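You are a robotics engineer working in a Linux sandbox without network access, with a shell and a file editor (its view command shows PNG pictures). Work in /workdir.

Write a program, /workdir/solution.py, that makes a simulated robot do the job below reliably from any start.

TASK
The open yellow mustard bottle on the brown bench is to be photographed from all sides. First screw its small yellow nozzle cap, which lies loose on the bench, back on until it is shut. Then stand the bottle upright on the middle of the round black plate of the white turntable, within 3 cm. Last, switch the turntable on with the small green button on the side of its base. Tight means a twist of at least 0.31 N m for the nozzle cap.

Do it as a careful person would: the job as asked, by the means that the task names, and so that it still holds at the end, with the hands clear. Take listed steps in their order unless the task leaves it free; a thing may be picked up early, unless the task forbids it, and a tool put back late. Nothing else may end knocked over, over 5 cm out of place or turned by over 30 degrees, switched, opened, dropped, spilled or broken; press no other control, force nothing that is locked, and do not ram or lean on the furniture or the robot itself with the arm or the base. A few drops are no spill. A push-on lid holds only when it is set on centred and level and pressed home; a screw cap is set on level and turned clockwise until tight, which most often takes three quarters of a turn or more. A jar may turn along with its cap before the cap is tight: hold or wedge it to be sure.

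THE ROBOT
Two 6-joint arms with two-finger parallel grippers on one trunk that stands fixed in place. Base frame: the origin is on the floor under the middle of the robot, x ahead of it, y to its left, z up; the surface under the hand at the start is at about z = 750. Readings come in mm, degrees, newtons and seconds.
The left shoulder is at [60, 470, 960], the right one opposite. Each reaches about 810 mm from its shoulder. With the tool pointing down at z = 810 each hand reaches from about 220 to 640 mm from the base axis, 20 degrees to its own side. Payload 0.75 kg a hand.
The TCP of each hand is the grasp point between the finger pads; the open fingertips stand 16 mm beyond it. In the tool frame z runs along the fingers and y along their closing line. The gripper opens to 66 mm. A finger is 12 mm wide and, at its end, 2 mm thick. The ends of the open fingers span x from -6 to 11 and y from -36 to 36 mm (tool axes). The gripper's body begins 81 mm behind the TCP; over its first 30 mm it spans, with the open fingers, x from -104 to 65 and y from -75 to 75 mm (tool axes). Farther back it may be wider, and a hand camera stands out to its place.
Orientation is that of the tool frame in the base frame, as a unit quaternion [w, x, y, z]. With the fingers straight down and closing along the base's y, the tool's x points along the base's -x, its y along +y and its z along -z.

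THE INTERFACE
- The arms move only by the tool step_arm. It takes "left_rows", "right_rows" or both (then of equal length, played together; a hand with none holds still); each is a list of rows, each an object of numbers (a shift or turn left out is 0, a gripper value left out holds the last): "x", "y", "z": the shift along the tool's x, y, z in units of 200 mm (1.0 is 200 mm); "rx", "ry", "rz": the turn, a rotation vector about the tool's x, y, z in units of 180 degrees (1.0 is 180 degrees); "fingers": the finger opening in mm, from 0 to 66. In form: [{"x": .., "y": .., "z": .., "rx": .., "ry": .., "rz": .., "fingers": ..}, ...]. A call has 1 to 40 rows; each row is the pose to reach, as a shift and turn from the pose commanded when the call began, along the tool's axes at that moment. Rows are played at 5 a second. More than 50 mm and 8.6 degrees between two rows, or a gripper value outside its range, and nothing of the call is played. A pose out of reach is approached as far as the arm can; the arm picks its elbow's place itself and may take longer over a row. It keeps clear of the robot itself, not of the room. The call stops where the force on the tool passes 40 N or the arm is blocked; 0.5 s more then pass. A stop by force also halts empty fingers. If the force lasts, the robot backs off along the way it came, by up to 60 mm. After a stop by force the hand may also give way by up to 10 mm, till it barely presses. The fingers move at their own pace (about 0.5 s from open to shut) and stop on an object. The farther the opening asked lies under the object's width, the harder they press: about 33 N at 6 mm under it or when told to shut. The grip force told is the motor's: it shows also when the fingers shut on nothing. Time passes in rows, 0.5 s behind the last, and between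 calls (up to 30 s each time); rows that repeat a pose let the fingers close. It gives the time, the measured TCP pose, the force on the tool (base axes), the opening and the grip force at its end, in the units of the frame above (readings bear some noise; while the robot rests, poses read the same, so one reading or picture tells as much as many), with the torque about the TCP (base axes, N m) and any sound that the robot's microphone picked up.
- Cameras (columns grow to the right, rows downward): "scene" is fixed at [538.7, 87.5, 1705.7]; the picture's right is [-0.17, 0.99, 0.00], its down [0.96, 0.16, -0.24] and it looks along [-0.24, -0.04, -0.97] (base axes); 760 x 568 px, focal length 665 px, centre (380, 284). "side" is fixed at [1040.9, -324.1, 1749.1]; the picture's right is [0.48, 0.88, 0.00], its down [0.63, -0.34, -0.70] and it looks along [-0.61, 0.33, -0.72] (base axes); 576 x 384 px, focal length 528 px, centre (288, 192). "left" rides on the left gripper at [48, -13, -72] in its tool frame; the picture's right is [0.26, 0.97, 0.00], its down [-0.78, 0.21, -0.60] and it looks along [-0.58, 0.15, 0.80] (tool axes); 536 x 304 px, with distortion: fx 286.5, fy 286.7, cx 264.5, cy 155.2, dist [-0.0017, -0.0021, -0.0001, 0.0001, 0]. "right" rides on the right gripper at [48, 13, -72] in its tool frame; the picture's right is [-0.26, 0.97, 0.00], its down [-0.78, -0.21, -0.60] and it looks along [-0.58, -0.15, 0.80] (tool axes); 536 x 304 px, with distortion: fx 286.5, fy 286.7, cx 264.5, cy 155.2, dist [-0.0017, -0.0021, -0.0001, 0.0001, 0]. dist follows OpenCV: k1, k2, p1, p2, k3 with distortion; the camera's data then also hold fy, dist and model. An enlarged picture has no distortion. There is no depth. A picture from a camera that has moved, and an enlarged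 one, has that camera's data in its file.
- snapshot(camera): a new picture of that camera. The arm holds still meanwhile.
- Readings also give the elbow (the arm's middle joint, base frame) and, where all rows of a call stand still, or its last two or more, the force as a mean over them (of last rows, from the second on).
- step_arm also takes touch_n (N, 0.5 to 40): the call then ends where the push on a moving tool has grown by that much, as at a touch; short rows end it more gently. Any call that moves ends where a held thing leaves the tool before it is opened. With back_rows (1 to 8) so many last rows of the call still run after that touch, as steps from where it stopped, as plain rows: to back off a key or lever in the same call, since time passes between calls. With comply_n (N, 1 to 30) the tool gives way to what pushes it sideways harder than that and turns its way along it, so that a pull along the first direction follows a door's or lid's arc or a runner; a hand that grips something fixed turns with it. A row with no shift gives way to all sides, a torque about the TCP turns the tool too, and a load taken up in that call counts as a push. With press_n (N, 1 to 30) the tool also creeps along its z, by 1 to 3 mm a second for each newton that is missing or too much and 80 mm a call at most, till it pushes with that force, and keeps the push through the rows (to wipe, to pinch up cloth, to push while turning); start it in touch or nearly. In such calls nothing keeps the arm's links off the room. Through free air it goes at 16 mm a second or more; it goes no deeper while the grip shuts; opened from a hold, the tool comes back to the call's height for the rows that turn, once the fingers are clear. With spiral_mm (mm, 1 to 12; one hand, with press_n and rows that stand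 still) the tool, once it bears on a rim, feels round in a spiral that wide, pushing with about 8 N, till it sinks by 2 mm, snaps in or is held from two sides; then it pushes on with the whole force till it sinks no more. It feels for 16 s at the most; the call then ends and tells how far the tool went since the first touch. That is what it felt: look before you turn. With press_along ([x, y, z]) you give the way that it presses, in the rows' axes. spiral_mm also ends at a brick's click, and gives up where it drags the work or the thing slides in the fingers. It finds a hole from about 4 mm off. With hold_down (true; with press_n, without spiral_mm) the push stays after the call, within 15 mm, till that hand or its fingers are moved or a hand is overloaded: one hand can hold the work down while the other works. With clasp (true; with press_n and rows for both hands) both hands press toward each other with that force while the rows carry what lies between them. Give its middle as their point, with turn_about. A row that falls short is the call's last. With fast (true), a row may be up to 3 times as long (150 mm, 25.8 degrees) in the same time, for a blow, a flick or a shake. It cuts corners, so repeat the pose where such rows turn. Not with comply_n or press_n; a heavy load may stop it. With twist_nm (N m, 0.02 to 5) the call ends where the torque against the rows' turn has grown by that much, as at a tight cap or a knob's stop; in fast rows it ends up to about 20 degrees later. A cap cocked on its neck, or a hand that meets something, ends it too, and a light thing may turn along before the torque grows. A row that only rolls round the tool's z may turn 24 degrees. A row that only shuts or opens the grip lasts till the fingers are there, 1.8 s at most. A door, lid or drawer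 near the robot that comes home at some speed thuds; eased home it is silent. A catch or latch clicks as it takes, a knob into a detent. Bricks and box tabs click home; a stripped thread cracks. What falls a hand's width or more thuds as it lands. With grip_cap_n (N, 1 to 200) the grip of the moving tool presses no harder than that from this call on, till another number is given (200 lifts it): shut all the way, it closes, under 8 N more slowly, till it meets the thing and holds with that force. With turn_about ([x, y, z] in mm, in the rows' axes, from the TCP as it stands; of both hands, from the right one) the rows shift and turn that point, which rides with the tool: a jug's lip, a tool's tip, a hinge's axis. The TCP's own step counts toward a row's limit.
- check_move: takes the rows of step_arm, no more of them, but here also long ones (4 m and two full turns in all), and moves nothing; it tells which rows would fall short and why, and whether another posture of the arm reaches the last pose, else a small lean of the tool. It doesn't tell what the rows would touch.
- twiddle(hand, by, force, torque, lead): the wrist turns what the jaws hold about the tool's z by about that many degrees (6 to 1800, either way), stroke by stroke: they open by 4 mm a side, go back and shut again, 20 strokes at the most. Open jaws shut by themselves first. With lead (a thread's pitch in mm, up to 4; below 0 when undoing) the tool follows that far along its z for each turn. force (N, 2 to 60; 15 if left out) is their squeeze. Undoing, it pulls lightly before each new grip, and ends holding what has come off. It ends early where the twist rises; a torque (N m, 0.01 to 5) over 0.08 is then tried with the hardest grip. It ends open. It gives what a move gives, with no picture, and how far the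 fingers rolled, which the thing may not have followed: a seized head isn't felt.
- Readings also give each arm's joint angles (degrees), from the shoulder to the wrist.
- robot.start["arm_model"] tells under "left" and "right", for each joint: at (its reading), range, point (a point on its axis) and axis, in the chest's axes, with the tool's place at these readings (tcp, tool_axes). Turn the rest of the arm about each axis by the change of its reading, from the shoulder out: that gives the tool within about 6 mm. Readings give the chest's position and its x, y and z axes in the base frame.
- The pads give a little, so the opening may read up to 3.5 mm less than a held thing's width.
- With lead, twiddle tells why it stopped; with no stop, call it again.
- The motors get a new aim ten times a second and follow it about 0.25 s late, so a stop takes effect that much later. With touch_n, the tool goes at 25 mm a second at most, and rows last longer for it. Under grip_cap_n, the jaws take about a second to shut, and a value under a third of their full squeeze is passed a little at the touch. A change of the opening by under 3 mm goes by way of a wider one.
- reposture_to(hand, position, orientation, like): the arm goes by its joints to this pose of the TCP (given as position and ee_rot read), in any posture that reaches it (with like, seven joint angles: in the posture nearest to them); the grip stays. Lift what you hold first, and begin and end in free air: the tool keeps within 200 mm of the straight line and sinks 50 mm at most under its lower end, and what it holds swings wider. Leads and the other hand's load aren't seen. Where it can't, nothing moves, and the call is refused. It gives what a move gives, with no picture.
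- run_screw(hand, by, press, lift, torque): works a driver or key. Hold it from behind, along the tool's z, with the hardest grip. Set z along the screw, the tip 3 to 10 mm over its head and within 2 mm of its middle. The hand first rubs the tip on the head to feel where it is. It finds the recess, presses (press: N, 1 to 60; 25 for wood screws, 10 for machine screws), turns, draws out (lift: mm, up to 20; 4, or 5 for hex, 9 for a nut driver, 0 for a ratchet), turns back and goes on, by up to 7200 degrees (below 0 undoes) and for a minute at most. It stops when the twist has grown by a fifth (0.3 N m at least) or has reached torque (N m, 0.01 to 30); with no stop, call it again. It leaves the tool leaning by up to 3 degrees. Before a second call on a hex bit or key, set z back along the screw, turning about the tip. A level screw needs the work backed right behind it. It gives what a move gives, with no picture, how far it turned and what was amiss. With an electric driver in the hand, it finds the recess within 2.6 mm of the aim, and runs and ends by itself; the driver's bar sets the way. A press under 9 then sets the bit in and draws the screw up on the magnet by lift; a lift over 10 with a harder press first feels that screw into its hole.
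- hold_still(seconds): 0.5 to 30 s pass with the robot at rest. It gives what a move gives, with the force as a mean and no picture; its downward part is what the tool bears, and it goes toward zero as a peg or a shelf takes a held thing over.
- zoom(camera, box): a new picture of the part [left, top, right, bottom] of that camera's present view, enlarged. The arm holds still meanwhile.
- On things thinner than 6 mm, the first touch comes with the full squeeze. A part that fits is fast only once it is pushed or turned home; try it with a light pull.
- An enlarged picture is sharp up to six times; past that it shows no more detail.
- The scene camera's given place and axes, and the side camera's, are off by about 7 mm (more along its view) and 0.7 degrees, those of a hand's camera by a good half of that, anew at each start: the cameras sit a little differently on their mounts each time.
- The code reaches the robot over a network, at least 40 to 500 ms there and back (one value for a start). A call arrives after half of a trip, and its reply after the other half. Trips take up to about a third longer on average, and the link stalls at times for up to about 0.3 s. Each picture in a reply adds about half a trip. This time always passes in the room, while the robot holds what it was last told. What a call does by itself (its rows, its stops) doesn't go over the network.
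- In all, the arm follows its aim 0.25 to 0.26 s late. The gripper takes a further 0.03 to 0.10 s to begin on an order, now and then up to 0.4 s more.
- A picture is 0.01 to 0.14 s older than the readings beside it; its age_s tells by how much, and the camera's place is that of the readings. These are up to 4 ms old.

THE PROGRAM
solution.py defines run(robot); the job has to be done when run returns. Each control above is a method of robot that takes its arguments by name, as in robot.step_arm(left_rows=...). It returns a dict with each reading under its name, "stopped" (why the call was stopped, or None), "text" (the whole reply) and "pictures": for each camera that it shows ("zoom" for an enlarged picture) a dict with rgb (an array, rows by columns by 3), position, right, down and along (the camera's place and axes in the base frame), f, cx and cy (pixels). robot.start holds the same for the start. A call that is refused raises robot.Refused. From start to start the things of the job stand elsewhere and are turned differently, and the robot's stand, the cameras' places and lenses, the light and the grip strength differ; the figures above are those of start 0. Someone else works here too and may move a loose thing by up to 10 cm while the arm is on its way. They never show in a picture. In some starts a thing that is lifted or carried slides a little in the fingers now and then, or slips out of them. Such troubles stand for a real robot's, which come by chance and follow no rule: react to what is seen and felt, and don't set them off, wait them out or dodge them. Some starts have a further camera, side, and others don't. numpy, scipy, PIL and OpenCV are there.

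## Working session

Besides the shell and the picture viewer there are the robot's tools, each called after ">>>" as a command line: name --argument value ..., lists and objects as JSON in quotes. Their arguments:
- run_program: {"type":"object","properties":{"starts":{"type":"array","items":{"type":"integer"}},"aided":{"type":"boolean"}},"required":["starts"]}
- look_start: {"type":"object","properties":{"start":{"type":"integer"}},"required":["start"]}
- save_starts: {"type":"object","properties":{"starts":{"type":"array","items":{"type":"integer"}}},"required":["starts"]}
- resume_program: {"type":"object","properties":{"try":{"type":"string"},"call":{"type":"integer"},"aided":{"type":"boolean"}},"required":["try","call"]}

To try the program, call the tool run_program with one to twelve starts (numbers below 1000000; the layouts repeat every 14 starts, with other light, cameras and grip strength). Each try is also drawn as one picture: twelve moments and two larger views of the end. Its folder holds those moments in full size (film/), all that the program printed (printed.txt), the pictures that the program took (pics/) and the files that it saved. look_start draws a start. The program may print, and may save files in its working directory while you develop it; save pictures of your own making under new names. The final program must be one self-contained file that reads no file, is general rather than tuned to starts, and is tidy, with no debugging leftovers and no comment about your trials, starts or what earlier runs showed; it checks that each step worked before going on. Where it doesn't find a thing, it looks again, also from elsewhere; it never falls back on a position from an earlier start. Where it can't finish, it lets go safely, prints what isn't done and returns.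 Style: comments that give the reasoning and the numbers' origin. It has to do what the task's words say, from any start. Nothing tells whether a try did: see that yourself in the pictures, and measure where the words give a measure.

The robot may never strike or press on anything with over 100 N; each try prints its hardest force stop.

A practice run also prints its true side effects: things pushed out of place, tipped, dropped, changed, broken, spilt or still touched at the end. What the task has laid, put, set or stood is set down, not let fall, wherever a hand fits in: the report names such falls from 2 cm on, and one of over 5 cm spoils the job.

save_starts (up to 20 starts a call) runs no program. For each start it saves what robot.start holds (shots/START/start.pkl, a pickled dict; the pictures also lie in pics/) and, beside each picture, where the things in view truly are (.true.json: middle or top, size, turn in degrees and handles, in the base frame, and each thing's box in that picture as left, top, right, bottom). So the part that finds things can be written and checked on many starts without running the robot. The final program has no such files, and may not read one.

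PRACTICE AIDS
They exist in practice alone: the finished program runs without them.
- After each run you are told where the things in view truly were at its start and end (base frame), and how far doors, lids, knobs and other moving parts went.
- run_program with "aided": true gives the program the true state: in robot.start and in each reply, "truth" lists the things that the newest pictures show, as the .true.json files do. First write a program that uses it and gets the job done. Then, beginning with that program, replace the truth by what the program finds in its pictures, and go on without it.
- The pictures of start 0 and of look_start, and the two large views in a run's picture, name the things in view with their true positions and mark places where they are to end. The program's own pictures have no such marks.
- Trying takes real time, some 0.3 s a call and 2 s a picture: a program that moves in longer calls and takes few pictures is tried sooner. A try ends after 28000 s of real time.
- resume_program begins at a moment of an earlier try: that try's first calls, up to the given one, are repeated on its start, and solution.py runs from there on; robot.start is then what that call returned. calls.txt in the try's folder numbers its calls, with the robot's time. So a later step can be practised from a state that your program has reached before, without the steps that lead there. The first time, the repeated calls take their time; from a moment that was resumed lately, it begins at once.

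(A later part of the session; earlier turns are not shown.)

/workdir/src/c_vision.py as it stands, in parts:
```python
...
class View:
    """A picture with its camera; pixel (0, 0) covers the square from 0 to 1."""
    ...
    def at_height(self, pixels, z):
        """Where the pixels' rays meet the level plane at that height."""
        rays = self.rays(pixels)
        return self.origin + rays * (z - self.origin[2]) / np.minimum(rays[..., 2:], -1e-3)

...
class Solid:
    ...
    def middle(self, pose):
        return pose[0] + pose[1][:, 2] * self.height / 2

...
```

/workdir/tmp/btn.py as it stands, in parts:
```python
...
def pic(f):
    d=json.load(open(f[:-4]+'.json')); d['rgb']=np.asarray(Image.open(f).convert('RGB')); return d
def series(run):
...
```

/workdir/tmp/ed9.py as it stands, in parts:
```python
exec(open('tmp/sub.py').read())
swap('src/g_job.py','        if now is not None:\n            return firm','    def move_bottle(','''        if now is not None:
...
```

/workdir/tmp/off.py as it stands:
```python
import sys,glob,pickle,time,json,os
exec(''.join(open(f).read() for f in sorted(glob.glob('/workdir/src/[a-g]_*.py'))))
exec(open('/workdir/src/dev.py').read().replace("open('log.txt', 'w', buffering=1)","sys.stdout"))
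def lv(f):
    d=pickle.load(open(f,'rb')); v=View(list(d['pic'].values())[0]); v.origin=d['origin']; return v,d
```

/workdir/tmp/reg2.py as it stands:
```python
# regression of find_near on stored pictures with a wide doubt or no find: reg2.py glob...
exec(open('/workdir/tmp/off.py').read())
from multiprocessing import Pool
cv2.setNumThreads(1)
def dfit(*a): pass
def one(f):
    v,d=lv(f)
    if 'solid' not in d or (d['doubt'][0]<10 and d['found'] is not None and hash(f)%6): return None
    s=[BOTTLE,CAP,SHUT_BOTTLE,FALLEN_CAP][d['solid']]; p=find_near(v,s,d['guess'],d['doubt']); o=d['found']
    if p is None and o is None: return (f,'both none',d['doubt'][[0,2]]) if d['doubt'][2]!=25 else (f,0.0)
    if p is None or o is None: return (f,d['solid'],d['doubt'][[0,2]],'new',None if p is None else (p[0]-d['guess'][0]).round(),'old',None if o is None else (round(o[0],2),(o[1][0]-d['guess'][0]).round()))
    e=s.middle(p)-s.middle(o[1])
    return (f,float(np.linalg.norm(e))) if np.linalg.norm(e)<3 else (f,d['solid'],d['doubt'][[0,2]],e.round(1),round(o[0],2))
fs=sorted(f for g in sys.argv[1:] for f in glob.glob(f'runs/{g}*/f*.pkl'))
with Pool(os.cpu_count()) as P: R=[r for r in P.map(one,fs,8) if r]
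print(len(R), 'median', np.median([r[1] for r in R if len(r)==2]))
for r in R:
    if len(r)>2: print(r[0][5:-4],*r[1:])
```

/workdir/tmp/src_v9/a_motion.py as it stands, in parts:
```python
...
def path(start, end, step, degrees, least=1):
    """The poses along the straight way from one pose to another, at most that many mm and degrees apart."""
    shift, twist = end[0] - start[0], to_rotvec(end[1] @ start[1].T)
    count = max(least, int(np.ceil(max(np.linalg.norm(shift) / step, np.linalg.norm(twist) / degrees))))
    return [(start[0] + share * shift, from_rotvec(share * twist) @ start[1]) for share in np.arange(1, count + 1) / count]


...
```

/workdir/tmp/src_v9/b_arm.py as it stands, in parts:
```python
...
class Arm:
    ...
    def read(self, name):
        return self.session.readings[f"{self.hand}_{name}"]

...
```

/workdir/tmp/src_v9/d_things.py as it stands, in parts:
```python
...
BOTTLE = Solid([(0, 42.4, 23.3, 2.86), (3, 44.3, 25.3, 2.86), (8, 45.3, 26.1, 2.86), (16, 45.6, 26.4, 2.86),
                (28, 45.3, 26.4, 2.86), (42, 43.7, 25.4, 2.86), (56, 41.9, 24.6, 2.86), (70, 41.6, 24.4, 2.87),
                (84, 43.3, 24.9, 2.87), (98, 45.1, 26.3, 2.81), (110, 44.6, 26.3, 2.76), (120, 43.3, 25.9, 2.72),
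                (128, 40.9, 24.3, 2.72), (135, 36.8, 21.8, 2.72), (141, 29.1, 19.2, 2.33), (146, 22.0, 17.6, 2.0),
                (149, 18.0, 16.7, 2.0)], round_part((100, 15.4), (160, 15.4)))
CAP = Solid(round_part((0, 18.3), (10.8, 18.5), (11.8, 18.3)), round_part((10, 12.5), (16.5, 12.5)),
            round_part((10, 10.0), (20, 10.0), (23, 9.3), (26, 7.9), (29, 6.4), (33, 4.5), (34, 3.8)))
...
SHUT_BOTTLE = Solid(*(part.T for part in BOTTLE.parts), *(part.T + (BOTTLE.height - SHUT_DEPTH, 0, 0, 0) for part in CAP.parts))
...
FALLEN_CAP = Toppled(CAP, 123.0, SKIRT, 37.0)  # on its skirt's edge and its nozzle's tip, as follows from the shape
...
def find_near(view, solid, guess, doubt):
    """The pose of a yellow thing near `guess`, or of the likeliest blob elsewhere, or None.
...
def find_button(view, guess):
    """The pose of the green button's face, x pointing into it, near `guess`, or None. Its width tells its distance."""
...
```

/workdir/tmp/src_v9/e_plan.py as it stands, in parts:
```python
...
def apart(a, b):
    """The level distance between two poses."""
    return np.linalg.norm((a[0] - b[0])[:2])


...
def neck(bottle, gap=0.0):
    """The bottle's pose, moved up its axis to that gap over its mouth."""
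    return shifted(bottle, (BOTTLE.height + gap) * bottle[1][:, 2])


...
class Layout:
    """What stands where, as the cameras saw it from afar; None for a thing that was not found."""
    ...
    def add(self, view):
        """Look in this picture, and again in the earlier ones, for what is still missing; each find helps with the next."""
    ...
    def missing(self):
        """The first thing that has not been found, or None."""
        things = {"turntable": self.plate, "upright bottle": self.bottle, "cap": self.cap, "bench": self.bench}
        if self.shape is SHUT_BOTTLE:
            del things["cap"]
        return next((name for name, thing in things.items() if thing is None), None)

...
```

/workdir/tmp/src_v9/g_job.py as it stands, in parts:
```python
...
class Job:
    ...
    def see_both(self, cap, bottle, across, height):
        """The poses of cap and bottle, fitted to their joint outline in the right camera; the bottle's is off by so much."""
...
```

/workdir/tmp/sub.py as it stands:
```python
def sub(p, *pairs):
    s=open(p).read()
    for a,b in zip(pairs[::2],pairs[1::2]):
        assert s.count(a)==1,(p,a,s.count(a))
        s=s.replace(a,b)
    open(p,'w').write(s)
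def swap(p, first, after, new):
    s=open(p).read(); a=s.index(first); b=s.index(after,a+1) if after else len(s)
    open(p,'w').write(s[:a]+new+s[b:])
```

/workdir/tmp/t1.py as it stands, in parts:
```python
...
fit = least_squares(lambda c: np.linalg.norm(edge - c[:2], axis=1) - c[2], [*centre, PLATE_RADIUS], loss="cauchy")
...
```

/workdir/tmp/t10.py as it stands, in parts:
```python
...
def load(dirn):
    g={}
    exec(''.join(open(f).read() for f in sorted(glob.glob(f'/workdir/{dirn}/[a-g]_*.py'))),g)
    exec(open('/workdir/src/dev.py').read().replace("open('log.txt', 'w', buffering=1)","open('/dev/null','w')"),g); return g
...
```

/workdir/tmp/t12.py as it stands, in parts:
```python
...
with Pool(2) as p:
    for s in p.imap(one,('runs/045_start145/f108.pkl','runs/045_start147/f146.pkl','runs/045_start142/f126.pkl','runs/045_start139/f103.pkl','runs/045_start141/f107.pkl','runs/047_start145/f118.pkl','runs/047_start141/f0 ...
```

View /workdir/tmp/m.png

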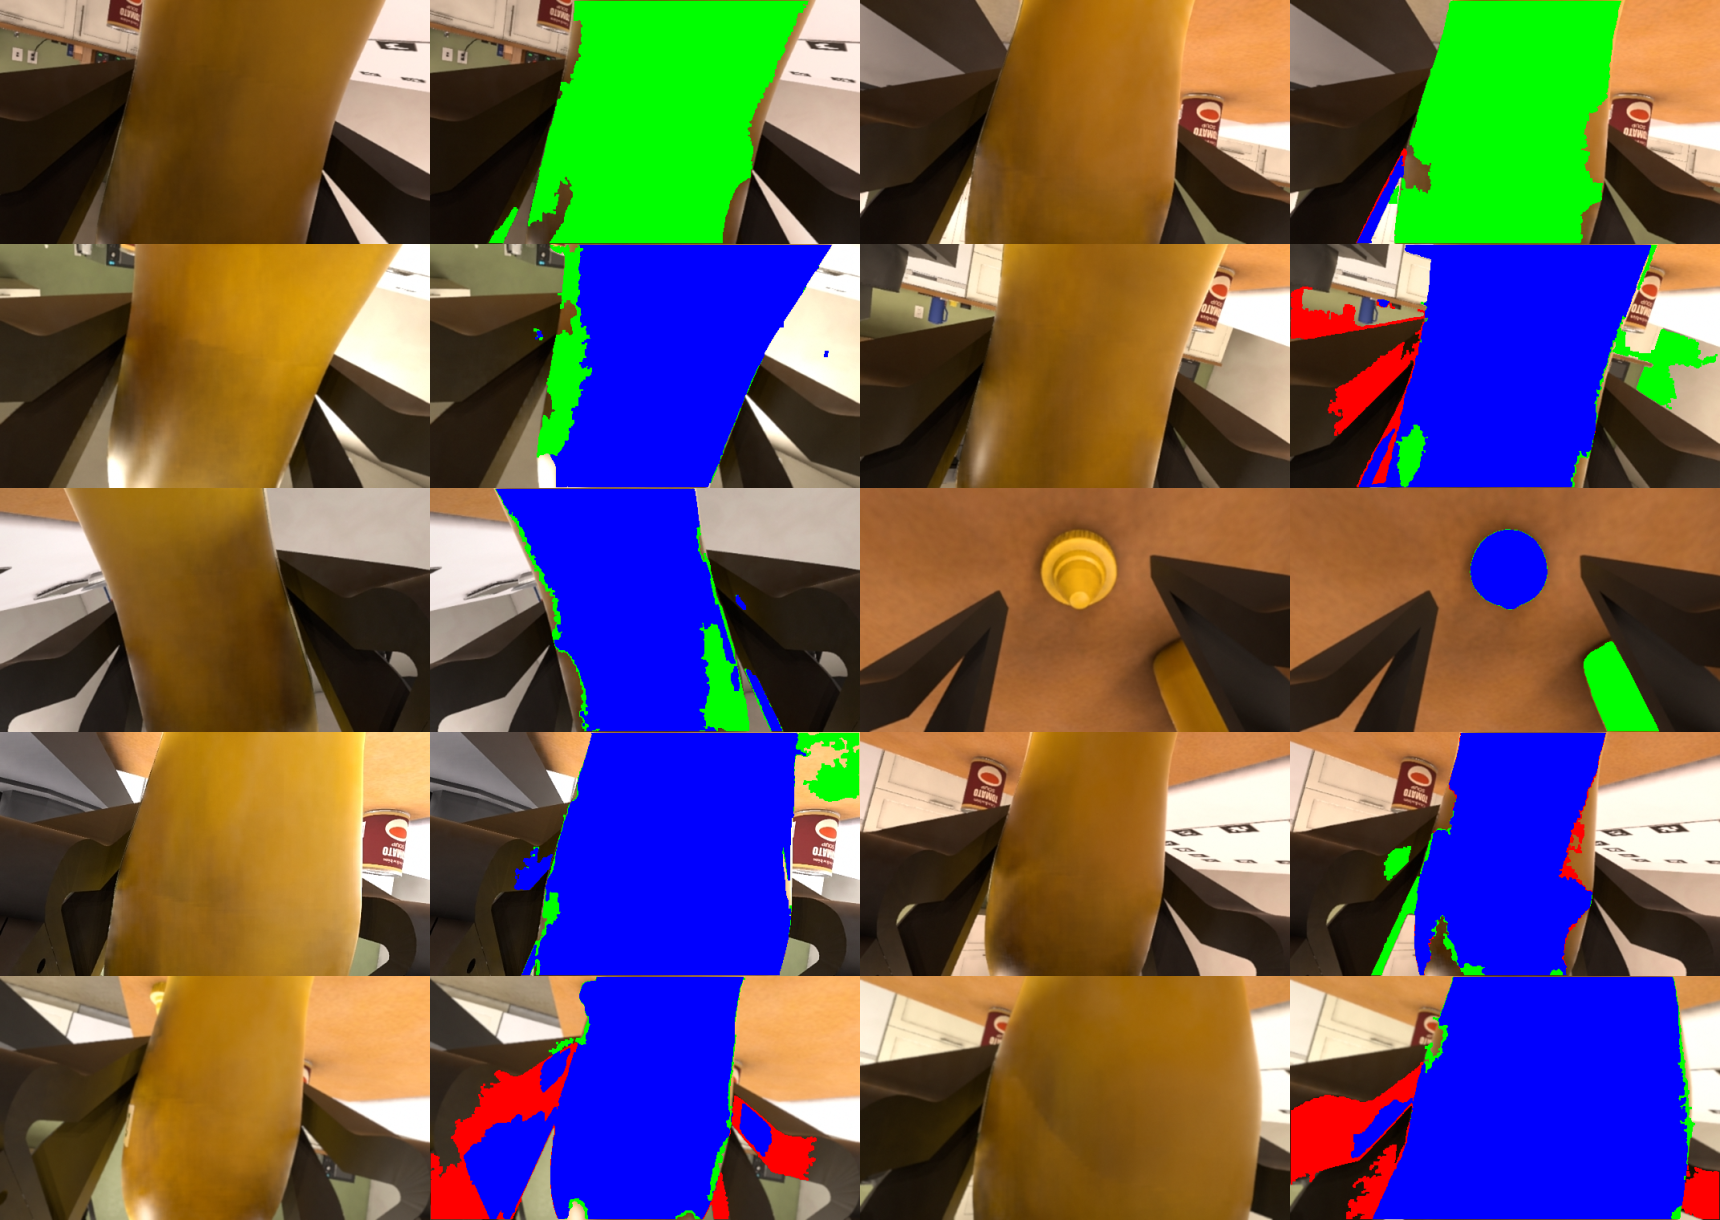

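```bash
cd /workdir && time python3 tmp/reg2.py 051 052 053 054 > tmp/r.txt; head -1 tmp/r.txt; grep -c . tmp/r.txt; echo "--- lost"; grep "new None" tmp/r.txt | cut -c1-130 | head -20; echo "--- gained"; grep "old None" tmp/r.txt | cut -c1-130 | awk 'NR%2' | head -40; echo "--- none"; grep "both none" tmp/r.txt | cut -c1-100| head; echo '--- moved'; grep -v "None\|none" tmp/r.txt | cut -c1-120 | head -30
```

```text
746 median 0.0452453028339669
67
--- lost
051_start181/f208 2 [ 3. 25.] new None old (0.75, array([-3., -5., -0.]))
--- gained
051_start175/f031 0 [ 3. 25.] new [ 0. -0. -2.] old None
051_start177/f187 2 [ 3. 25.] new [-2. -4.  4.] old None
051_start178/f346 2 [ 3. 25.] new [-1. -1.  9.] old None
051_start181/f200 2 [ 3. 25.] new [-2. -4.  2.] old None
051_start181/f204 2 [ 3. 25.] new [-3. -5. -2.] old None
052_start182/f193 2 [ 3. 25.] new [-1. -3.  2.] old None
052_start182/f197 2 [ 3. 25.] new [ 0. -4.  3.] old None
052_start182/f201 2 [ 3. 25.] new [-0. -4.  3.] old None
052_start182/f205 2 [ 3. 25.] new [-0. -2.  4.] old None
052_start182/f209 2 [ 3. 25.] new [ 0. -2.  2.] old None
052_start186/f237 2 [ 3. 25.] new [-0. -4.  0.] old None
052_start188/f192 2 [ 3. 25.] new [-2. -1. -4.] old None
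052_start192/f230 2 [ 3. 25.] new [-3. -2. -3.] old None
053_start200/f319 2 [ 3. 25.] new [ 0. -2.  8.] old None
053_start204/f177 2 [ 3. 25.] new [ 2. -3.  4.] old None
053_start204/f183 2 [ 3. 25.] new [-0. -0.  1.] old None
053_start204/f189 2 [ 3. 25.] new [ 1.  1. -6.] old None
054_start210/f016 0 [30. 15.] new [-4. -3.  5.] old None
054_start210/f034 0 [6. 6.] new [-0.  1.  0.] old None
054_start210/f050 0 [30. 15.] new [-5. -3.  4.] old None
054_start210/f068 0 [6. 6.] new [1. 1. 2.] old None
054_start210/f084 0 [30. 15.] new [-4. -3.  4.] old None
054_start210/f100 0 [30. 15.] new [-4. -3.  4.] old None
054_start210/f120 0 [30. 15.] new [-4. -3.  4.] old None
054_start210/f136 0 [30. 15.] new [-5. -3.  4.] old None
054_start210/f154 0 [30. 15.] new [-4. -4.  4.] old None
054_start210/f170 0 [30. 15.] new [-3. -3.  5.] old None
054_start213/f201 2 [ 3. 25.] new [ 4. -1.  2.] old None
054_start216/f177 2 [ 3. 25.] new [-0. -1.  3.] old None
--- none
--- moved
746 median 0.0452453028339669
051_start167/f186 2 [ 3. 25.] [ 0.8 -0.2  4.2] 0.58
051_start181/f072 0 [30. 15.] [-2.7  4.6 -2.5] 0.28
051_start181/f192 2 [ 3. 25.] [ -0.8  -1.3 -11.2] 0.4
052_start191/f011 0 [30. 15.] [-0.1  0.4  3.1] 0.77
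054_start209/f186 2 [ 3. 25.] [-0.4 -0.5 -3.1] 0.71
054_start212/f247 2 [ 3. 25.] [-3.1  3.6 -0.8] 0.51
054_start213/f195 2 [ 3. 25.] [-1.5 -1.6  6.9] 0.56
real	0m47.631s
user	1m31.864s
sys	0m1.875s
```

```bash
cd /workdir && cat tmp/reg3.py; echo ----; cat tmp/btn.py; ls runs/054_start206 | head -5; ls runs/054_start206/pics | head -8; du -sh runs/054_start206
```

```text
# survey regression against a backup: reg3.py BACKUP runs...
exec(open('/workdir/tmp/off.py').read())
from multiprocessing import Pool
cv2.setNumThreads(1)
G={}; exec(''.join(open(f).read() for f in sorted(glob.glob(f'/workdir/tmp/{sys.argv[1]}/[a-e]_*.py'))),G)
def one(f):
    d=pickle.load(open(f,'rb'))
    if set(d)!={'pic','origin'}: return None
    cam,pic=list(d['pic'].items())[0]
    if cam not in ('scene','side') or int(f[-7:-4])>140: return None
    out=[]
    for N in (G,globals()):
        L=N['Layout'](N['BOTTLE'],[]); L.add(N['View'](pic)); out.append((L.bottle,L.cap,L.cap_shape is N['FALLEN_CAP']))
    r=[]
    for a,b in zip(out[0][:2],out[1][:2]):
        r.append('both none' if a is None and b is None else 'old none' if a is None else 'NEW NONE' if b is None else round(float(apart(a,b)),1))
    return f,cam,*r,out[0][2],out[1][2]
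fs=sorted(f for g in sys.argv[2:] for f in glob.glob(f'runs/{g}*/f*.pkl'))
with Pool(2) as P: Q=[q for q in P.map(one,fs,8) if q]
print(len(Q))
for q in Q:
    if any(isinstance(x,str) or x>1.5 for x in q[2:4]) or q[4] or q[5]: print(q)
----
# replay of the button pictures
exec(open('/workdir/tmp/off.py').read())
import re
from PIL import Image
def dbutton(view,width,area): LAST[:]=[round(float(width),1),round(float(area/width**2),2)]
LAST=[]
def pic(f):
    d=json.load(open(f[:-4]+'.json')); d['rgb']=np.asarray(Image.open(f).convert('RGB')); return d
def series(run):
    L=open(run+'/log.txt').read().split('\n'); idx=[i for i,l in enumerate(L) if '] press ' in l]
    if not idx: return
    m=re.match(r'\[(\d+)\] press (\w+) \d+ \[(.*)\]',L[idx[-1]]); hand=m[2]; pos=np.array(m[3].split(),float)
    sv=[l for l in L[:idx[-1]] if '] survey ' in l][-1]; hd=int(re.findall(r', (-?\d+)\)',sv)[-1])
    fs=sorted(glob.glob(run+'/pics/*.png'),key=lambda f:int(os.path.basename(f).split('_')[0]))
    out=[]
    for f in fs[::-1]:
        if f.endswith(f'_{hand}.png'):
            d=json.load(open(f[:-4]+'.json'))
            if d['position'][2]<900 and np.linalg.norm(np.subtract(d['position'],pos))<230 and d['position'][0]<pos[0]-60 and abs(d['position'][1]-pos[1])<60 and d['along'][0]>0.7: out.insert(0,f)
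            else: break
    return out,(pos,turn(2,wrap(hd,90)))
if __name__=='__main__' and sys.argv[1]=='ratio':
  for run in sorted(r for g in sys.argv[2:] for r in glob.glob(f'runs/{g}_*')):
    s=series(run)
    if not s: continue
    row=[]
    for f in s[0][:3]:
        v=View(pic(f)); guess=s[1]
        across, down = np.meshgrid(np.arange(-130, 130, 0.25), np.arange(60, -60, -0.25))
        plane = guess[0] + np.dstack([0 * across, across, down]) @ guess[1].T
        red, green, blue = cv2.GaussianBlur(sample(v.rgb, v.project(plane)), (0, 0), 1.5).transpose(2, 0, 1)+1
        r=green/np.maximum(red,blue)*v.shows(plane,2); b=cv2.GaussianBlur(r.astype(np.float32),(0,0),10); i,j=np.unravel_index(b.argmax(),b.shape)
        far=np.hypot(*(np.indices(b.shape)-np.array([i,j])[:,None,None]))
        row.append(f"{b.max():.2f} side {b[i,max(j-72,0)]:.2f} {b[i,min(j+72,1039)]:.2f} next {b[far>90].max():.2f} g{green[i,j]:.0f}")
    print(run[5:],len(s[0]),' | '.join(row))
if sys.argv[1]=='cmp':
  G={}; exec(''.join(open(f).read() for f in sorted(glob.glob(f'/workdir/tmp/src_v7/[a-d]_*.py'))),G); G['dbutton']=dbutton
  D=[];A=[]
  for run in sorted(r for g in sys.argv[2:] for r in glob.glob(f'runs/{g}_*')):
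    s=series(run)
    if not s or not s[0]: continue
    guess=s[1]; row=[]
    for f in s[0]:
        v=View(pic(f)); o=G['find_button'](v,guess); lo=list(LAST); n=find_button(v,guess)
        if n is None or o is None: row.append(f"old {o is not None} new {n is not None} {LAST}")
        else:
            D.append(n[0]-o[0]); A.append((lo[1],LAST[1]))
            if abs(D[-1]).max()>2.5: row.append(f'{D[-1]} {lo} {LAST}')
        if n is not None: guess=n
    if row: print(run[5:],' | '.join(row))
  print(len(D),np.mean(D,0),np.std(D,0),np.round(100*np.percentile(A,[0,5,50,95,100],axis=0)))
calls.txt
f006.pkl
f006.png
f009.pkl
f009.png
000_left.json
000_left.png
000_right.json
000_right.png
000_scene.json
000_scene.png
000_side.json
000_side.png
81M	runs/054_start206
```

```bash
cd /workdir && cat > tmp/stress.py <<'E'
# stress.py KIND N runs... : detectors under extra colour casts
import sys
ARGS=sys.argv[1:]; sys.argv=['x','none']
exec(open('/workdir/tmp/btn.py').read())
from multiprocessing import Pool
import random,collections
cv2.setNumThreads(1)
def dfit(*a): pass
def dfit2(*a): pass
CASTS={'none':(1,1,1),'R+':(1.14,1,1),'R-':(.87,1,1),'B+':(1,1,1.15),'B-':(1,1,.86),'G-':(1,.88,1),'G+':(1,1.12,1),'warm':(1.12,1,.88),'cool':(.89,1,1.12),'dark':(.6,.6,.6),'bright':(1.3,1.3,1.3)}
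def cast(p,g):
    p=dict(p); a=np.asarray(p['rgb'],np.float32); b=a*g
    if g[0]!=.6: b=np.where(a>=253,np.maximum(b,a),b)
    p['rgb']=b.clip(0,255).round().astype(np.uint8); return p
SOL=[BOTTLE,CAP,SHUT_BOTTLE,FALLEN_CAP]
def near(f):
    d=pickle.load(open(f,'rb')); p=list(d['pic'].values())[0]; s=SOL[d['solid']]; out={}
    for n,g in CASTS.items():
        v=View(cast(p,g)); v.origin=d['origin']; q=find_near(v,s,d['guess'],d['doubt'])
        out[n]='none' if q is None else 'off' if np.linalg.norm(s.middle(q)-s.middle(d['found'][1]))>4 else ''
    return f,out
def both(f):
    d=pickle.load(open(f,'rb')); p=list(d['pic'].values())[0]; out={}; c,b=d['poses']
    for n,g in CASTS.items():
        v=View(cast(p,g)); v.origin=d['origin']
        class J: pass
        J.right=J; J.look=lambda:v
        try:
            c2,b2=Job.see_both(J,c,b,3,1); out[n]='off' if np.linalg.norm(c2[0]-neck(b2)[0]-c[0]+neck(b)[0])>2 else ''
        except Setback: out[n]='none'
    return f,out
def survey(f):
    d=pickle.load(open(f,'rb')); p=list(d['pic'].values())[0]; out={}
    for n,g in CASTS.items():
        L=Layout(BOTTLE,[]); L.add(View(cast(p,g)))
        if n=='none': L0=L
        if L.missing(): out[n]=L.missing()
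        elif L0.missing(): out[n]=''
        elif max(apart(a,b) for a,b in ((L.bottle,L0.bottle),(L.cap,L0.cap),(L.plate,L0.plate)))>4: out[n]='off'
        elif L.cap_shape is not L0.cap_shape: out[n]='fallen'
        elif abs(cv2.contourArea(L.bench)/cv2.contourArea(L0.bench)-1)>0.12: out[n]='bencharea'
        elif len(L.clutter)>1.5*len(L0.clutter)+25: out[n]='clutter'
        else: out[n]=''
    return f,out
def button(run):
    s=series(run); out={}
    if not s or not s[0]: return run,{n:'' for n in CASTS}
    for n,g in CASTS.items():
        guess=s[1]; R=[]; out[n]=''
        for f in s[0][:3]:
            guess=find_button(View(cast(pic(f),g)),guess)
            if guess is None: out[n]='none'; break
            R.append(guess[0])
        if n=='none': R0=R
        elif not out[n] and len(R)==len(R0) and np.linalg.norm(R[-1]-R0[-1])>4: out[n]='off'
    return run,out
kind,N=ARGS[0],int(ARGS[1]); runs=sorted(r for g in ARGS[2:] for r in glob.glob(f'runs/{g}_*')); random.seed(1)
if kind=='button': items=runs
elif kind=='survey': items=[r+'/f006.pkl' for r in runs if os.path.exists(r+'/f006.pkl')]
else:
    items=[]
    for r in runs:
        for l in open(r+'/log.txt'):
            m=re.match(r'\[(\d+)\] +fit(2?) ',l)
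            if m and (m[2]=='2')==(kind=='both') and '[]' not in l: items.append(f'{r}/f{int(m[1]):03d}.pkl')
random.shuffle(items)
if kind=='near': items=[f for f in items[:3*N] if pickle.load(open(f,'rb'))['doubt'][2]!=25]
items=items[:N]
with Pool(2) as P: Q=P.map(globals()[kind],items,2)
print(kind,len(Q))
for n in CASTS:
    bad=[(f[5:].replace('.pkl',''),o[n]) for f,o in Q if o[n]]
    print(f'{n:7}',dict(collections.Counter(b[1] for b in bad)),*[b[0] for b in bad[:4]])
E
time python3 tmp/stress.py near 150 050 051 052 053 054; time python3 tmp/stress.py both 80 050 051 052 053 054
```

```text
near 150
none    {}
R+      {'off': 4, 'none': 2} 054_start213/f057 050_start165/f056 052_start189/f064 051_start174/f063
R-      {'off': 12, 'none': 9} 054_start213/f057 050_start165/f056 054_start207/f164 050_start167/f248
B+      {'off': 4} 054_start213/f057 050_start165/f056 050_start169/f160 052_start190/f063
B-      {'off': 4, 'none': 2} 054_start207/f164 053_start195/f010 050_start167/f297 052_start182/f010
G-      {'off': 13, 'none': 2} 054_start213/f057 050_start165/f056 051_start178/f221 050_start167/f580
G+      {'off': 8, 'none': 5} 054_start213/f057 054_start207/f164 052_start187/f011 050_start167/f852
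warm    {'off': 2, 'none': 6} 054_start207/f164 050_start167/f146 052_start189/f188 052_start186/f097
cool    {'off': 5, 'none': 2} 054_start213/f057 050_start165/f056 050_start167/f580 050_start169/f160
dark    {'none': 1} 050_start167/f440
bright  {'off': 7, 'none': 9} 054_start207/f164 050_start167/f248 051_start178/f221 050_start167/f580
both 80
none    {}
R+      {}
R-      {'none': 12, 'off': 1} 051_start167/f086 051_start167/f107 050_start166/f178 050_start166/f120
B+      {}
B-      {'none': 7} 054_start216/f088 052_start186/f136 053_start195/f094 053_start205/f087
G-      {}
G+      {'none': 16} 052_start190/f096 051_start167/f086 051_start167/f107 050_start166/f178
warm    {}
cool    {'none': 3} 051_start167/f086 050_start167/f351 050_start166/f129
dark    {'none': 1} 050_start167/f351
bright  {'none': 7, 'off': 1} 051_start167/f086 053_start200/f228 054_start206/f119 053_start201/f095
real	1m53.594s
user	3m42.189s
sys	0m2.353s

real	1m33.891s
user	3m2.313s
sys	0m2.016s
```

```bash
cd /workdir && time python3 tmp/stress.py survey 60 050 051 052 053 054; time python3 tmp/stress.py button 60 050 051 052 053 054
```

```text
survey 31
none    {}
R+      {}
R-      {'upright bottle': 6} 052_start187/f006 053_start200/f006 051_start167/f006 050_start167/f006
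B+      {}
B-      {'off': 1} 054_start206/f006
G-      {'cap': 4} 054_start210/f006 054_start207/f006 051_start167/f006 050_start167/f006
G+      {'upright bottle': 4, 'cap': 1} 052_start187/f006 053_start200/f006 051_start167/f006 050_start167/f006
warm    {}
cool    {'upright bottle': 4, 'bencharea': 1} 053_start200/f006 051_start167/f006 050_start167/f006 054_start209/f006
dark    {'cap': 2} 051_start167/f006 050_start167/f006
bright  {'upright bottle': 6} 051_start176/f006 052_start187/f006 053_start200/f006 051_start167/f006
button 60
none    {}
R+      {'none': 2, 'off': 6} 051_start181 052_start192 051_start167 054_start216
R-      {'off': 17} 052_start184 050_start169 050_start162 051_start180
B+      {}
B-      {}
G-      {'none': 2, 'off': 6} 051_start181 052_start192 051_start179 054_start216
G+      {'off': 6} 052_start184 051_start180 050_start171 052_start190
warm    {'none': 1, 'off': 5} 051_start181 052_start192 054_start216 052_start182
cool    {'off': 4} 050_start171 052_start190 052_start185 053_start199
dark    {}
bright  {}
real	1m33.845s
user	3m0.827s
sys	0m3.282s

real	1m41.656s
user	2m46.805s
sys	0m26.745s
```

```bash
cd /workdir && cat > tmp/wb4.py <<'E'
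import sys; sys.argv=['x','none']
exec(open('/workdir/tmp/btn.py').read())
import collections
np.set_printoptions(precision=3)
Q=pickle.load(open('tmp/wb.pkl','rb')); g=collections.defaultdict(list)
for q in Q: g[q[0].split('/')[1].split('start')[1],q[1]].append((*q[2],*q[3][:2]))
seen={}
for r in sorted(glob.glob('runs/0[2-5]*_start*')):
    if os.path.exists(r+'/pics/000_scene.png') and ' 0.0' in open(r+'/calls.txt').read(300) or 1: seen.setdefault(r.split('start')[1],r)
rows=[]
for s,r in seen.items():
    for cam in ('scene','left','right','side'):
        f=f'{r}/pics/000_{cam}.png'
        if not os.path.exists(f): continue
        p=pic(f); v=View(p); raw=cv2.GaussianBlur(np.asarray(p['rgb'],np.float32),(0,0),1)+.5; R,G,B=raw.transpose(2,0,1)
        px=np.indices(R.shape)[::-1].transpose(1,2,0)+.5; W=v.at_height(px,750.)
        on=(W[...,0]>220)&(W[...,0]<700)&(abs(W[...,1])<450)
        top=np.percentile(R,99.9); hi,lo=raw.max(-1),raw.min(-1)
        b=on&(B<0.7*R)&(B>.2*R)&(G<.95*R)&(G>.45*R)&(R>60); cl=(R[b]>0.97*top).mean() if b.any() else 1; b&=R<0.97*top
        n=(hi>15)&(hi<.97*top)&(lo>.65*hi)
        if b.sum()<300: print('few',s,cam,b.sum(),cl); continue
        rows.append((s,cam,np.median((R/G)[b]),np.median((B/G)[b]),np.median((R/G)[n]),np.median((B/G)[n]),cl,b.mean(),*(np.median(g[s,cam],0) if g[s,cam] else [np.nan]*5)))
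pickle.dump(rows,open('tmp/wb4.pkl','wb'))
for cam in ('scene','side','left','right'):
    A=np.array([r[2:] for r in rows if r[1]==cam]); L=np.log(A[:,[0,1,2,3,6,9,10]])
    print(cam,len(A),'cols: bench rg bg, neutral rg bg, plastic rg, later neutral rg bg')
    print(' median',np.exp(np.nanmedian(L,0)),'sd',np.nanstd(L,0),'\n min',np.exp(np.nanmin(L,0)),'max',np.exp(np.nanmax(L,0)),' clipped',np.percentile(A[:,4],(50,90,100)),'area',np.percentile(A[:,5],(0,10,50)))
    print(' resid sd: bench-neutral',np.std(L[:,0]-L[:,2]).round(3),np.std(L[:,1]-L[:,3]).round(3),' plastic-bench',np.nanstd(L[:,4]-L[:,0]).round(3),' plastic-neutral',np.nanstd(L[:,4]-L[:,2]).round(3), ' later-bench',np.nanstd(L[:,5]-L[:,0]).round(3),' later-neutral',np.nanstd(L[:,5]-L[:,2]).round(3))
E
time python3 tmp/wb4.py 2>&1 | grep -v Warn
```

```text
  print(' median',np.exp(np.nanmedian(L,0)),'sd',np.nanstd(L,0),'\n min',np.exp(np.nanmin(L,0)),'max',np.exp(np.nanmax(L,0)),' clipped',np.percentile(A[:,4],(50,90,100)),'area',np.percentile(A[:,5],(0,10,50)))
  var = nanvar(a, axis=axis, dtype=dtype, out=out, ddof=ddof,
few 4 right 0 1
few 144 right 0 1
scene 132 cols: bench rg bg, neutral rg bg, plastic rg, later neutral rg bg
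 median [1.425 0.572 1.045 0.953 1.252 1.041 0.952] sd [0.035 0.037 0.036 0.034 0.04  0.035 0.033] 
 min [1.287 0.511 0.94  0.86  1.14  0.95  0.897] max [1.594 0.637 1.187 1.051 1.382 1.123 1.018]  clipped [0.007 0.013 0.704] area [0.097 0.199 0.297]
 resid sd: bench-neutral 0.013 0.016  plastic-bench 0.015  plastic-neutral 0.014  later-bench 0.012  later-neutral 0.001
side 132 cols: bench rg bg, neutral rg bg, plastic rg, later neutral rg bg
 median [1.427 0.572 1.069 0.914   nan   nan   nan] sd [0.04  0.05  0.037 0.049   nan   nan   nan] 
 min [1.241 0.503 0.946 0.806   nan   nan   nan] max [1.632 0.672 1.184 1.022   nan   nan   nan]  clipped [0.004 0.03  0.803] area [0.045 0.156 0.234]
 resid sd: bench-neutral 0.034 0.051  plastic-bench nan  plastic-neutral nan  later-bench nan  later-neutral nan
left 132 cols: bench rg bg, neutral rg bg, plastic rg, later neutral rg bg
 median [1.453 0.567 1.085 0.921 1.36  1.071 0.866] sd [0.034 0.043 0.035 0.043 0.038 0.033 0.034] 
 min [1.352 0.501 1.008 0.817 1.287 1.019 0.808] max [1.711 0.641 1.241 1.027 1.566 1.242 0.967]  clipped [0.    0.009 0.023] area [0.198 0.274 0.365]
 resid sd: bench-neutral 0.023 0.026  plastic-bench 0.022  plastic-neutral 0.028  later-bench 0.013  later-neutral 0.017
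right 130 cols: bench rg bg, neutral rg bg, plastic rg, later neutral rg bg
 median [1.447 0.564 1.109 0.881 1.262 1.101 0.886] sd [0.037 0.044 0.034 0.043 0.035 0.024 0.03 ] 
 min [1.212 0.519 0.953 0.799 1.157 1.04  0.832] max [1.617 0.691 1.198 1.044 1.41  1.181 0.959]  clipped [0.005 0.014 0.038] area [0.002 0.273 0.373]
 resid sd: bench-neutral 0.028 0.04  plastic-bench 0.024  plastic-neutral 0.021  later-bench 0.024  later-neutral 0.016
real	0m28.197s
user	0m25.576s
sys	0m1.279s
```

```bash
cd /workdir && python3 - <<'E'
import pickle,numpy as np
np.set_printoptions(precision=2,suppress=True,linewidth=200)
rows=pickle.load(open('tmp/wb4.pkl','rb'))
ref=np.array([1.44,0.57,1.075,0.92])
R=[(r[0],r[1],100*np.log(np.array(r[2:6])/ref),r[6],r[7],100*np.log(r[8]/{'left':1.36,'right':1.26}.get(r[1],1.25))) for r in rows]
for k,name in ((0,'rg'),(1,'bg')):
    R.sort(key=lambda r:r[2][k]); print(name)
    for r in R[:7]+R[-6:]: print('  ',r[0],r[1],r[2].round(),'clip',round(r[3],2),'area',round(r[4],2),'plastic',round(r[5],0))
E
ls -d runs/*_start4 runs/*_start144
```

```text
rg
   198 right [-17.  19.   2. -14.] clip 0.0 area 0.01 plastic 0.0
   108 side [-15.  16.   2.  -4.] clip 0.8 area 0.04 plastic nan
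   177 side [-12.  10. -13.   5.] clip 0.0 area 0.21 plastic nan
   118 scene [-11.  11. -13.  13.] clip 0.0 area 0.33 plastic nan
   167 scene [-11.   7.  -9.   6.] clip 0.01 area 0.28 plastic nan
   193 scene [-10.   7. -12.   9.] clip 0.0 area 0.37 plastic -9.0
   8 right [-10.  12. -12.  13.] clip 0.01 area 0.27 plastic nan
   12 left [11. -9.  7. -3.] clip 0.0 area 0.36 plastic nan
   193 right [11. -6. 11. -5.] clip 0.01 area 0.35 plastic 11.0
   12 right [12. -9.  8. -3.] clip 0.01 area 0.28 plastic nan
   129 right [12. -9. 10. -7.] clip 0.0 area 0.4 plastic 11.0
   151 side [ 13. -10.  10.  -6.] clip 0.0 area 0.18 plastic nan
   210 left [17. -9. 14. -4.] clip 0.0 area 0.33 plastic 14.0
bg
   192 left [ 10. -13.   6.  -5.] clip 0.0 area 0.36 plastic 6.0
   119 side [  9. -12.  10.  -8.] clip 0.28 area 0.13 plastic nan
   189 side [  3. -12.   1.  -4.] clip 0.0 area 0.24 plastic nan
   216 left [  9. -11.   6.  -5.] clip 0.0 area 0.38 plastic 6.0
   216 scene [ 10. -11.  10.  -7.] clip 0.34 area 0.24 plastic nan
   112 side [  0. -11.  -1.  -6.] clip 0.02 area 0.33 plastic nan
   189 left [  4. -10.   7. -12.] clip 0.01 area 0.38 plastic 2.0
   8 right [-10.  12. -12.  13.] clip 0.01 area 0.27 plastic nan
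   173 side [-6. 12. -3.  8.] clip 0.02 area 0.23 plastic nan
   173 left [-3. 12. -0. 10.] clip 0.02 area 0.29 plastic -4.0
   100 right [-8. 14.  1. -9.] clip 0.0 area 0.0 plastic nan
   108 side [-15.  16.   2.  -4.] clip 0.8 area 0.04 plastic nan
   198 right [-17.  19.   2. -14.] clip 0.0 area 0.01 plastic 0.0
runs/022_start4
runs/026_start4
runs/030_start4
runs/031_start4
runs/034_start4
runs/044_start144
```

```bash
cd /workdir && cp -r src tmp/src_v10 && python3 - <<'E'
exec(open('tmp/sub.py').read())
sub('tmp/stress.py',"def cast(p,g):","if os.environ.get('TEMP'): CASTS={'none':(1,1,1),**{f'{t:+}':(np.exp(t/100),1,np.exp(-t/100)) for t in (-18,-12,12,18)},'pink':(1.16,1,.93),'teal':(.86,1,1.07)}\ndef cast(p,g):")
E
cat > tmp/wb5.py <<'E'
exec(open('/workdir/tmp/off.py').read())
import collections
np.set_printoptions(precision=2)
rows={(r[0],r[1]):r for r in pickle.load(open('tmp/wb4.pkl','rb'))}
D=collections.defaultdict(list)
for f in sorted(f for g in sys.argv[1:] for f in glob.glob(f'runs/{g}*/f*.pkl'))[::4]:
    d=pickle.load(open(f,'rb')); cam,p=list(d['pic'].items())[0]; k=f.split('/')[1].split('start')[1],cam
    if k not in rows or rows[k][7]<0.1: continue
    true=0.5*(np.log(rows[k][2]/rows[k][3]/(1.44/0.57))+np.log(rows[k][4]/rows[k][5]/(1.075/0.92)))/2
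    a=np.asarray(p['rgb'],np.float32)[::4,::4]+0.5; hi,lo=a.max(-1),a.min(-1); t=np.log(a[...,0]/a[...,2])/2; out=[true]
    for lo_,s,pc in ((15,.55,50),(15,.55,25),(15,.55,10),(60,.55,25),(30,.5,20)):
        n=(hi>lo_)&(hi<0.95*hi.max())&(lo>s*hi); out.append(np.percentile(t[n],pc) if n.sum()>20 else np.nan)
    D[cam].append(out)
for cam,A in D.items():
    A=100*np.array(A); print(cam,len(A),'true sd',A[:,0].std().round(1))
    for k in range(1,A.shape[1]): print('  ',k,np.nanpercentile(A[:,k]-A[:,0],(0,1,10,50,90,99,100)).round(1))
E
python3 tmp/wb5.py 049 05
```

```text
scene 178 true sd 2.9
   1 [5.2 5.2 5.5 6.1 7.1 8.3 8.5]
   2 [4.  4.1 4.7 5.3 5.8 6.6 6.6]
   3 [3.3 3.3 4.2 5.  5.5 6.3 6.3]
   4 [4.  4.  4.7 5.3 5.8 6.6 6.6]
   5 [3.9 4.  4.5 5.3 5.8 6.5 6.6]
right 615 true sd 2.9
   1 [ 3.8  5.1  7.8 11.7 19.7 24.8 25.8]
   2 [ 0.6  1.6  3.   5.8 14.3 20.5 22.4]
   3 [-2.1  0.2  1.3  3.   8.6 15.8 20.6]
   4 [-2.   0.2  1.3  3.1 14.9 24.7 27.8]
   5 [-0.3  0.8  2.1  5.  14.2 21.7 23.4]
left 432 true sd 3.5
   1 [ 5.   6.8  8.3 12.6 15.8 18.9 20. ]
   2 [ 2.5  3.   5.2  7.7 10.6 15.  15.7]
   3 [-1.1  0.9  2.5  5.3  7.5  9.9 12.3]
   4 [ 1.4  2.   3.5  6.9  8.9 14.  15.8]
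   5 [ 1.5  2.5  4.2  7.1  9.5 14.  15. ]
side 1 true sd 0.0
   1 [8.9 8.9 8.9 8.9 8.9 8.9 8.9]
   2 [5.6 5.6 5.6 5.6 5.6 5.6 5.6]
   3 [4.2 4.2 4.2 4.2 4.2 4.2 4.2]
   4 [5.1 5.1 5.1 5.1 5.1 5.1 5.1]
   5 [5. 5. 5. 5. 5. 5. 5.]
```

```bash
cd /workdir && export TEMP=1; python3 tmp/stress.py near 200 051 052 053 054; python3 tmp/stress.py both 80 051 052 053 054; python3 tmp/stress.py survey 60 049 051 052 053 054;  python3 tmp/stress.py button 60 051 052 053 054
```

```text
near 200
none    {}
-18     {'off': 10, 'none': 5} 051_start172/f126 052_start191/f061 052_start184/f088 051_start177/f058
-12     {'off': 6} 052_start191/f061 051_start177/f058 053_start198/f196 051_start178/f209
+12     {'none': 7, 'off': 7} 051_start172/f126 053_start195/f169 051_start177/f058 054_start206/f081
+18     {'off': 4, 'none': 36} 054_start213/f069 051_start172/f126 052_start191/f061 052_start186/f101
pink    {'none': 10, 'off': 4} 051_start172/f126 052_start186/f101 051_start177/f058 054_start206/f081
teal    {'none': 8, 'off': 7} 054_start209/f168 051_start177/f058 053_start198/f090 052_start187/f050
both 80
none    {}
-18     {'none': 7} 054_start208/f203 051_start179/f082 051_start176/f115 054_start211/f100
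-12     {'none': 2} 054_start211/f100 054_start206/f151
+12     {'none': 1} 053_start202/f083
+18     {'none': 24} 054_start208/f203 053_start195/f094 052_start185/f117 052_start189/f107
pink    {}
teal    {'none': 4} 054_start211/f100 052_start187/f136 054_start206/f151 052_start190/f124
survey 30
none    {}
-18     {'upright bottle': 2, 'clutter': 5, 'bencharea': 3, 'bench': 3, 'cap': 1} 054_start209/f006 051_start177/f006 049_start155/f006 051_start167/f006
-12     {'upright bottle': 3, 'bencharea': 1} 054_start209/f006 051_start167/f006 053_start200/f006 052_start193/f006
+12     {}
+18     {'clutter': 1, 'off': 2} 054_start215/f006 049_start158/f006 054_start206/f006
pink    {}
teal    {'upright bottle': 5, 'clutter': 1, 'off': 1} 054_start209/f006 051_start167/f006 053_start200/f006 052_start193/f006
button 48
none    {}
-18     {'off': 4} 052_start190 051_start180 054_start212 053_start194
-12     {'off': 4} 052_start185 051_start181 052_start190 053_start199
+12     {'off': 4, 'none': 2} 054_start216 051_start181 052_start182 052_start192
+18     {'off': 11, 'none': 8} 051_start179 053_start205 052_start189 053_start204
pink    {'off': 8, 'none': 3} 051_start179 054_start216 051_start181 052_start182
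teal    {'off': 18} 054_start214 052_start185 051_start175 051_start172
```

```bash
cd /workdir && diff -r src tmp/src_v10 && echo same && cat > tmp/wb6.py <<'E'
import sys; sys.argv=['x','none']
exec(open('/workdir/tmp/btn.py').read())
import collections
rows={(r[0],r[1]):r for r in pickle.load(open('tmp/wb4.pkl','rb'))}
seen={}
for r in sorted(glob.glob('runs/0[2-5]*_start*')): seen.setdefault(r.split('start')[1],r)
D=collections.defaultdict(list)
for (s,cam),row in rows.items():
    p=pic(f'{seen[s]}/pics/000_{cam}.png')
    true=np.log(row[2]/row[3]/(1.44/0.57))/2 if row[7]>0.1 and row[6]<0.1 else np.nan
    a=cv2.GaussianBlur(View(p).rgb,(0,0),1.5)+0.5; hi,lo=a.max(-1),a.min(-1); t=np.log(a[...,0]/a[...,2])/2; out=[true]
    for lo_,sat,pc in ((15,.55,50),(15,.55,25),(15,.55,10),(40,.55,25),(30,.6,30)):
        n=(hi>lo_)&(hi<240)&(lo>sat*hi); out.append(np.percentile(t[n],pc) if n.sum()>20 else np.nan)
    D[cam].append(out)
for cam,A in D.items():
    A=100*np.array(A); print(cam,len(A),'true sd',np.nanstd(A[:,0]).round(1))
    for k in range(1,A.shape[1]): print('  ',k,'resid',np.nanpercentile(A[:,k]-A[:,0],(0,2,10,50,90,98,100)).round(1),'value',np.nanpercentile(A[:,k],(0,10,50,90,100)).round(1))
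E
python3 tmp/wb6.py
```

```text
same
scene 132 true sd 3.2
   1 resid [ 2.1  3.1  3.9  5.2  6.6  8.3 14. ] value [-5.6 -0.   4.7  8.2 16.1]
   2 resid [1.5 2.1 2.8 4.1 5.2 6.6 7.5] value [-6.7 -0.9  3.6  7.  15.8]
   3 resid [1.2 1.8 2.5 3.8 4.9 6.3 6.7] value [-7.2 -1.2  3.3  6.7 15.6]
   4 resid [1.5 2.1 2.8 4.  5.2 6.6 7.5] value [-6.7 -0.9  3.6  7.  15.8]
   5 resid [1.6 2.2 3.  4.1 5.3 6.9 7.8] value [-6.5 -0.8  3.7  7.  15.8]
left 132 true sd 3.5
   1 resid [ 3.8  5.   6.4  9.5 11.7 13.1 14. ] value [ 1.4  4.5 10.4 17.4 24. ]
   2 resid [1.4 2.2 2.8 3.9 6.2 7.5 7.8] value [-1.2  1.   5.   9.8 16.9]
   3 resid [0.8 1.3 2.2 3.2 4.4 5.  5.4] value [-2.6  0.6  3.9  8.9 15.9]
   4 resid [0.9 1.7 2.4 3.4 5.2 5.8 6.2] value [-1.9  0.8  4.2  9.5 16.5]
   5 resid [1.5 2.  2.9 3.9 6.5 8.3 9.1] value [-0.8  1.1  5.1  9.9 16.6]
right 130 true sd 3.2
   1 resid [ 6.6  6.8  8.5 11.8 14.5 15.5 15.7] value [-4.3  7.2 12.5 18.6 23.6]
   2 resid [ 1.4  1.8  2.7  7.1  9.9 11.  11.6] value [-8.5  2.6  7.4 13.4 19.4]
   3 resid [0.3 0.7 1.6 3.8 6.3 8.1 8.8] value [-10.1   1.7   4.5  10.1  14.4]
   4 resid [ 0.4  0.9  1.9  5.5 11.  12.1 13.2] value [-7.2  2.1  7.2 12.9 17. ]
   5 resid [ 1.1  1.8  2.7  8.4 11.6 12.8 13.2] value [-6.5  3.2  8.9 14.7 17.5]
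side 132 true sd 3.9
   1 resid [ 0.8  2.2  4.2  8.7 15.5 17.7 20.8] value [-2.6  2.6  8.9 16.2 19.6]
   2 resid [-0.3  0.9  2.   4.3  6.7  8.3 11.5] value [-7.  -0.6  4.3  8.3 15.6]
   3 resid [-0.8 -0.   1.2  3.5  5.3  6.   9.4] value [-8.1 -1.8  3.4  7.3 14.1]
   4 resid [-0.4  0.6  1.7  4.1  6.6  8.3 11.5] value [-7.1 -0.9  4.2  8.3 15.6]
   5 resid [ 0.   1.   2.2  4.8  7.3  9.8 13.5] value [-6.7 -0.2  4.8  9.2 15.5]
```

```bash
cd /workdir && cat > tmp/wb7.py <<'E'
import sys; sys.argv=['x','none']
exec(open('/workdir/tmp/btn.py').read())
R=[]
for r in sorted(glob.glob('runs/05[1-4]*_start*')):
    for cam in ('scene','left','right'):
        p=pic(f'{r}/pics/000_{cam}.png')
        a=cv2.GaussianBlur(View(p).rgb,(0,0),1.5)+0.5; hi,lo=a.max(-1),a.min(-1); n=(hi>15)&(hi<240)&(lo>.55*hi)
        t=np.percentile(np.log(a[...,0]/a[...,2])[n],10)/2-.035
        top=np.array([np.percentile(cv2.GaussianBlur(pic(f)['rgb'].astype(np.float32),(0,0),1.5).reshape(-1,3),99.9,axis=0) for f in sorted(glob.glob(f'{r}/pics/*_{cam}.png'))[:12]])
        R.append((round(100*t,1),r[-3:],cam,top.max(0).round(),np.median(top,0).round()))
R.sort(key=lambda r:r[0])
for r in R[:9]+R[70:74]+R[-9:]: print(*r)
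E
python3 tmp/wb7.py
```

```text
-8.0 193 scene [235. 249. 255.] [235. 249. 255.]
-6.1 173 left [255. 255. 255.] [255. 255. 255.]
-5.8 200 scene [255. 255. 255.] [255. 255. 255.]
-5.6 207 right [235. 243. 250.] [222. 229. 237.]
-5.5 167 scene [234. 246. 249.] [233. 245. 249.]
-5.0 183 scene [255. 255. 255.] [255. 255. 254.]
-5.0 191 scene [215. 221. 223.] [215. 220. 223.]
-4.5 207 left [245. 251. 255.] [219. 224. 227.]
-4.5 211 left [255. 255. 255.] [255. 255. 255.]
0.5 205 left [255. 255. 255.] [255. 255. 249.]
0.6 198 scene [255. 255. 255.] [255. 255. 254.]
0.6 202 left [255. 255. 255.] [253. 237. 245.]
0.7 167 right [255. 255. 255.] [251. 247. 218.]
7.8 189 left [255. 255. 255.] [255. 255. 255.]
7.8 216 right [255. 255. 255.] [255. 255. 255.]
8.3 193 right [255. 255. 255.] [255. 255. 250.]
8.6 216 left [255. 255. 255.] [255. 255. 255.]
8.9 181 left [255. 255. 255.] [255. 255. 255.]
8.9 189 right [255. 255. 255.] [255. 255. 255.]
9.0 192 left [255. 255. 255.] [255. 244. 222.]
12.1 216 scene [255. 255. 247.] [255. 255. 246.]
12.4 210 left [255. 246. 228.] [255. 231. 213.]
```

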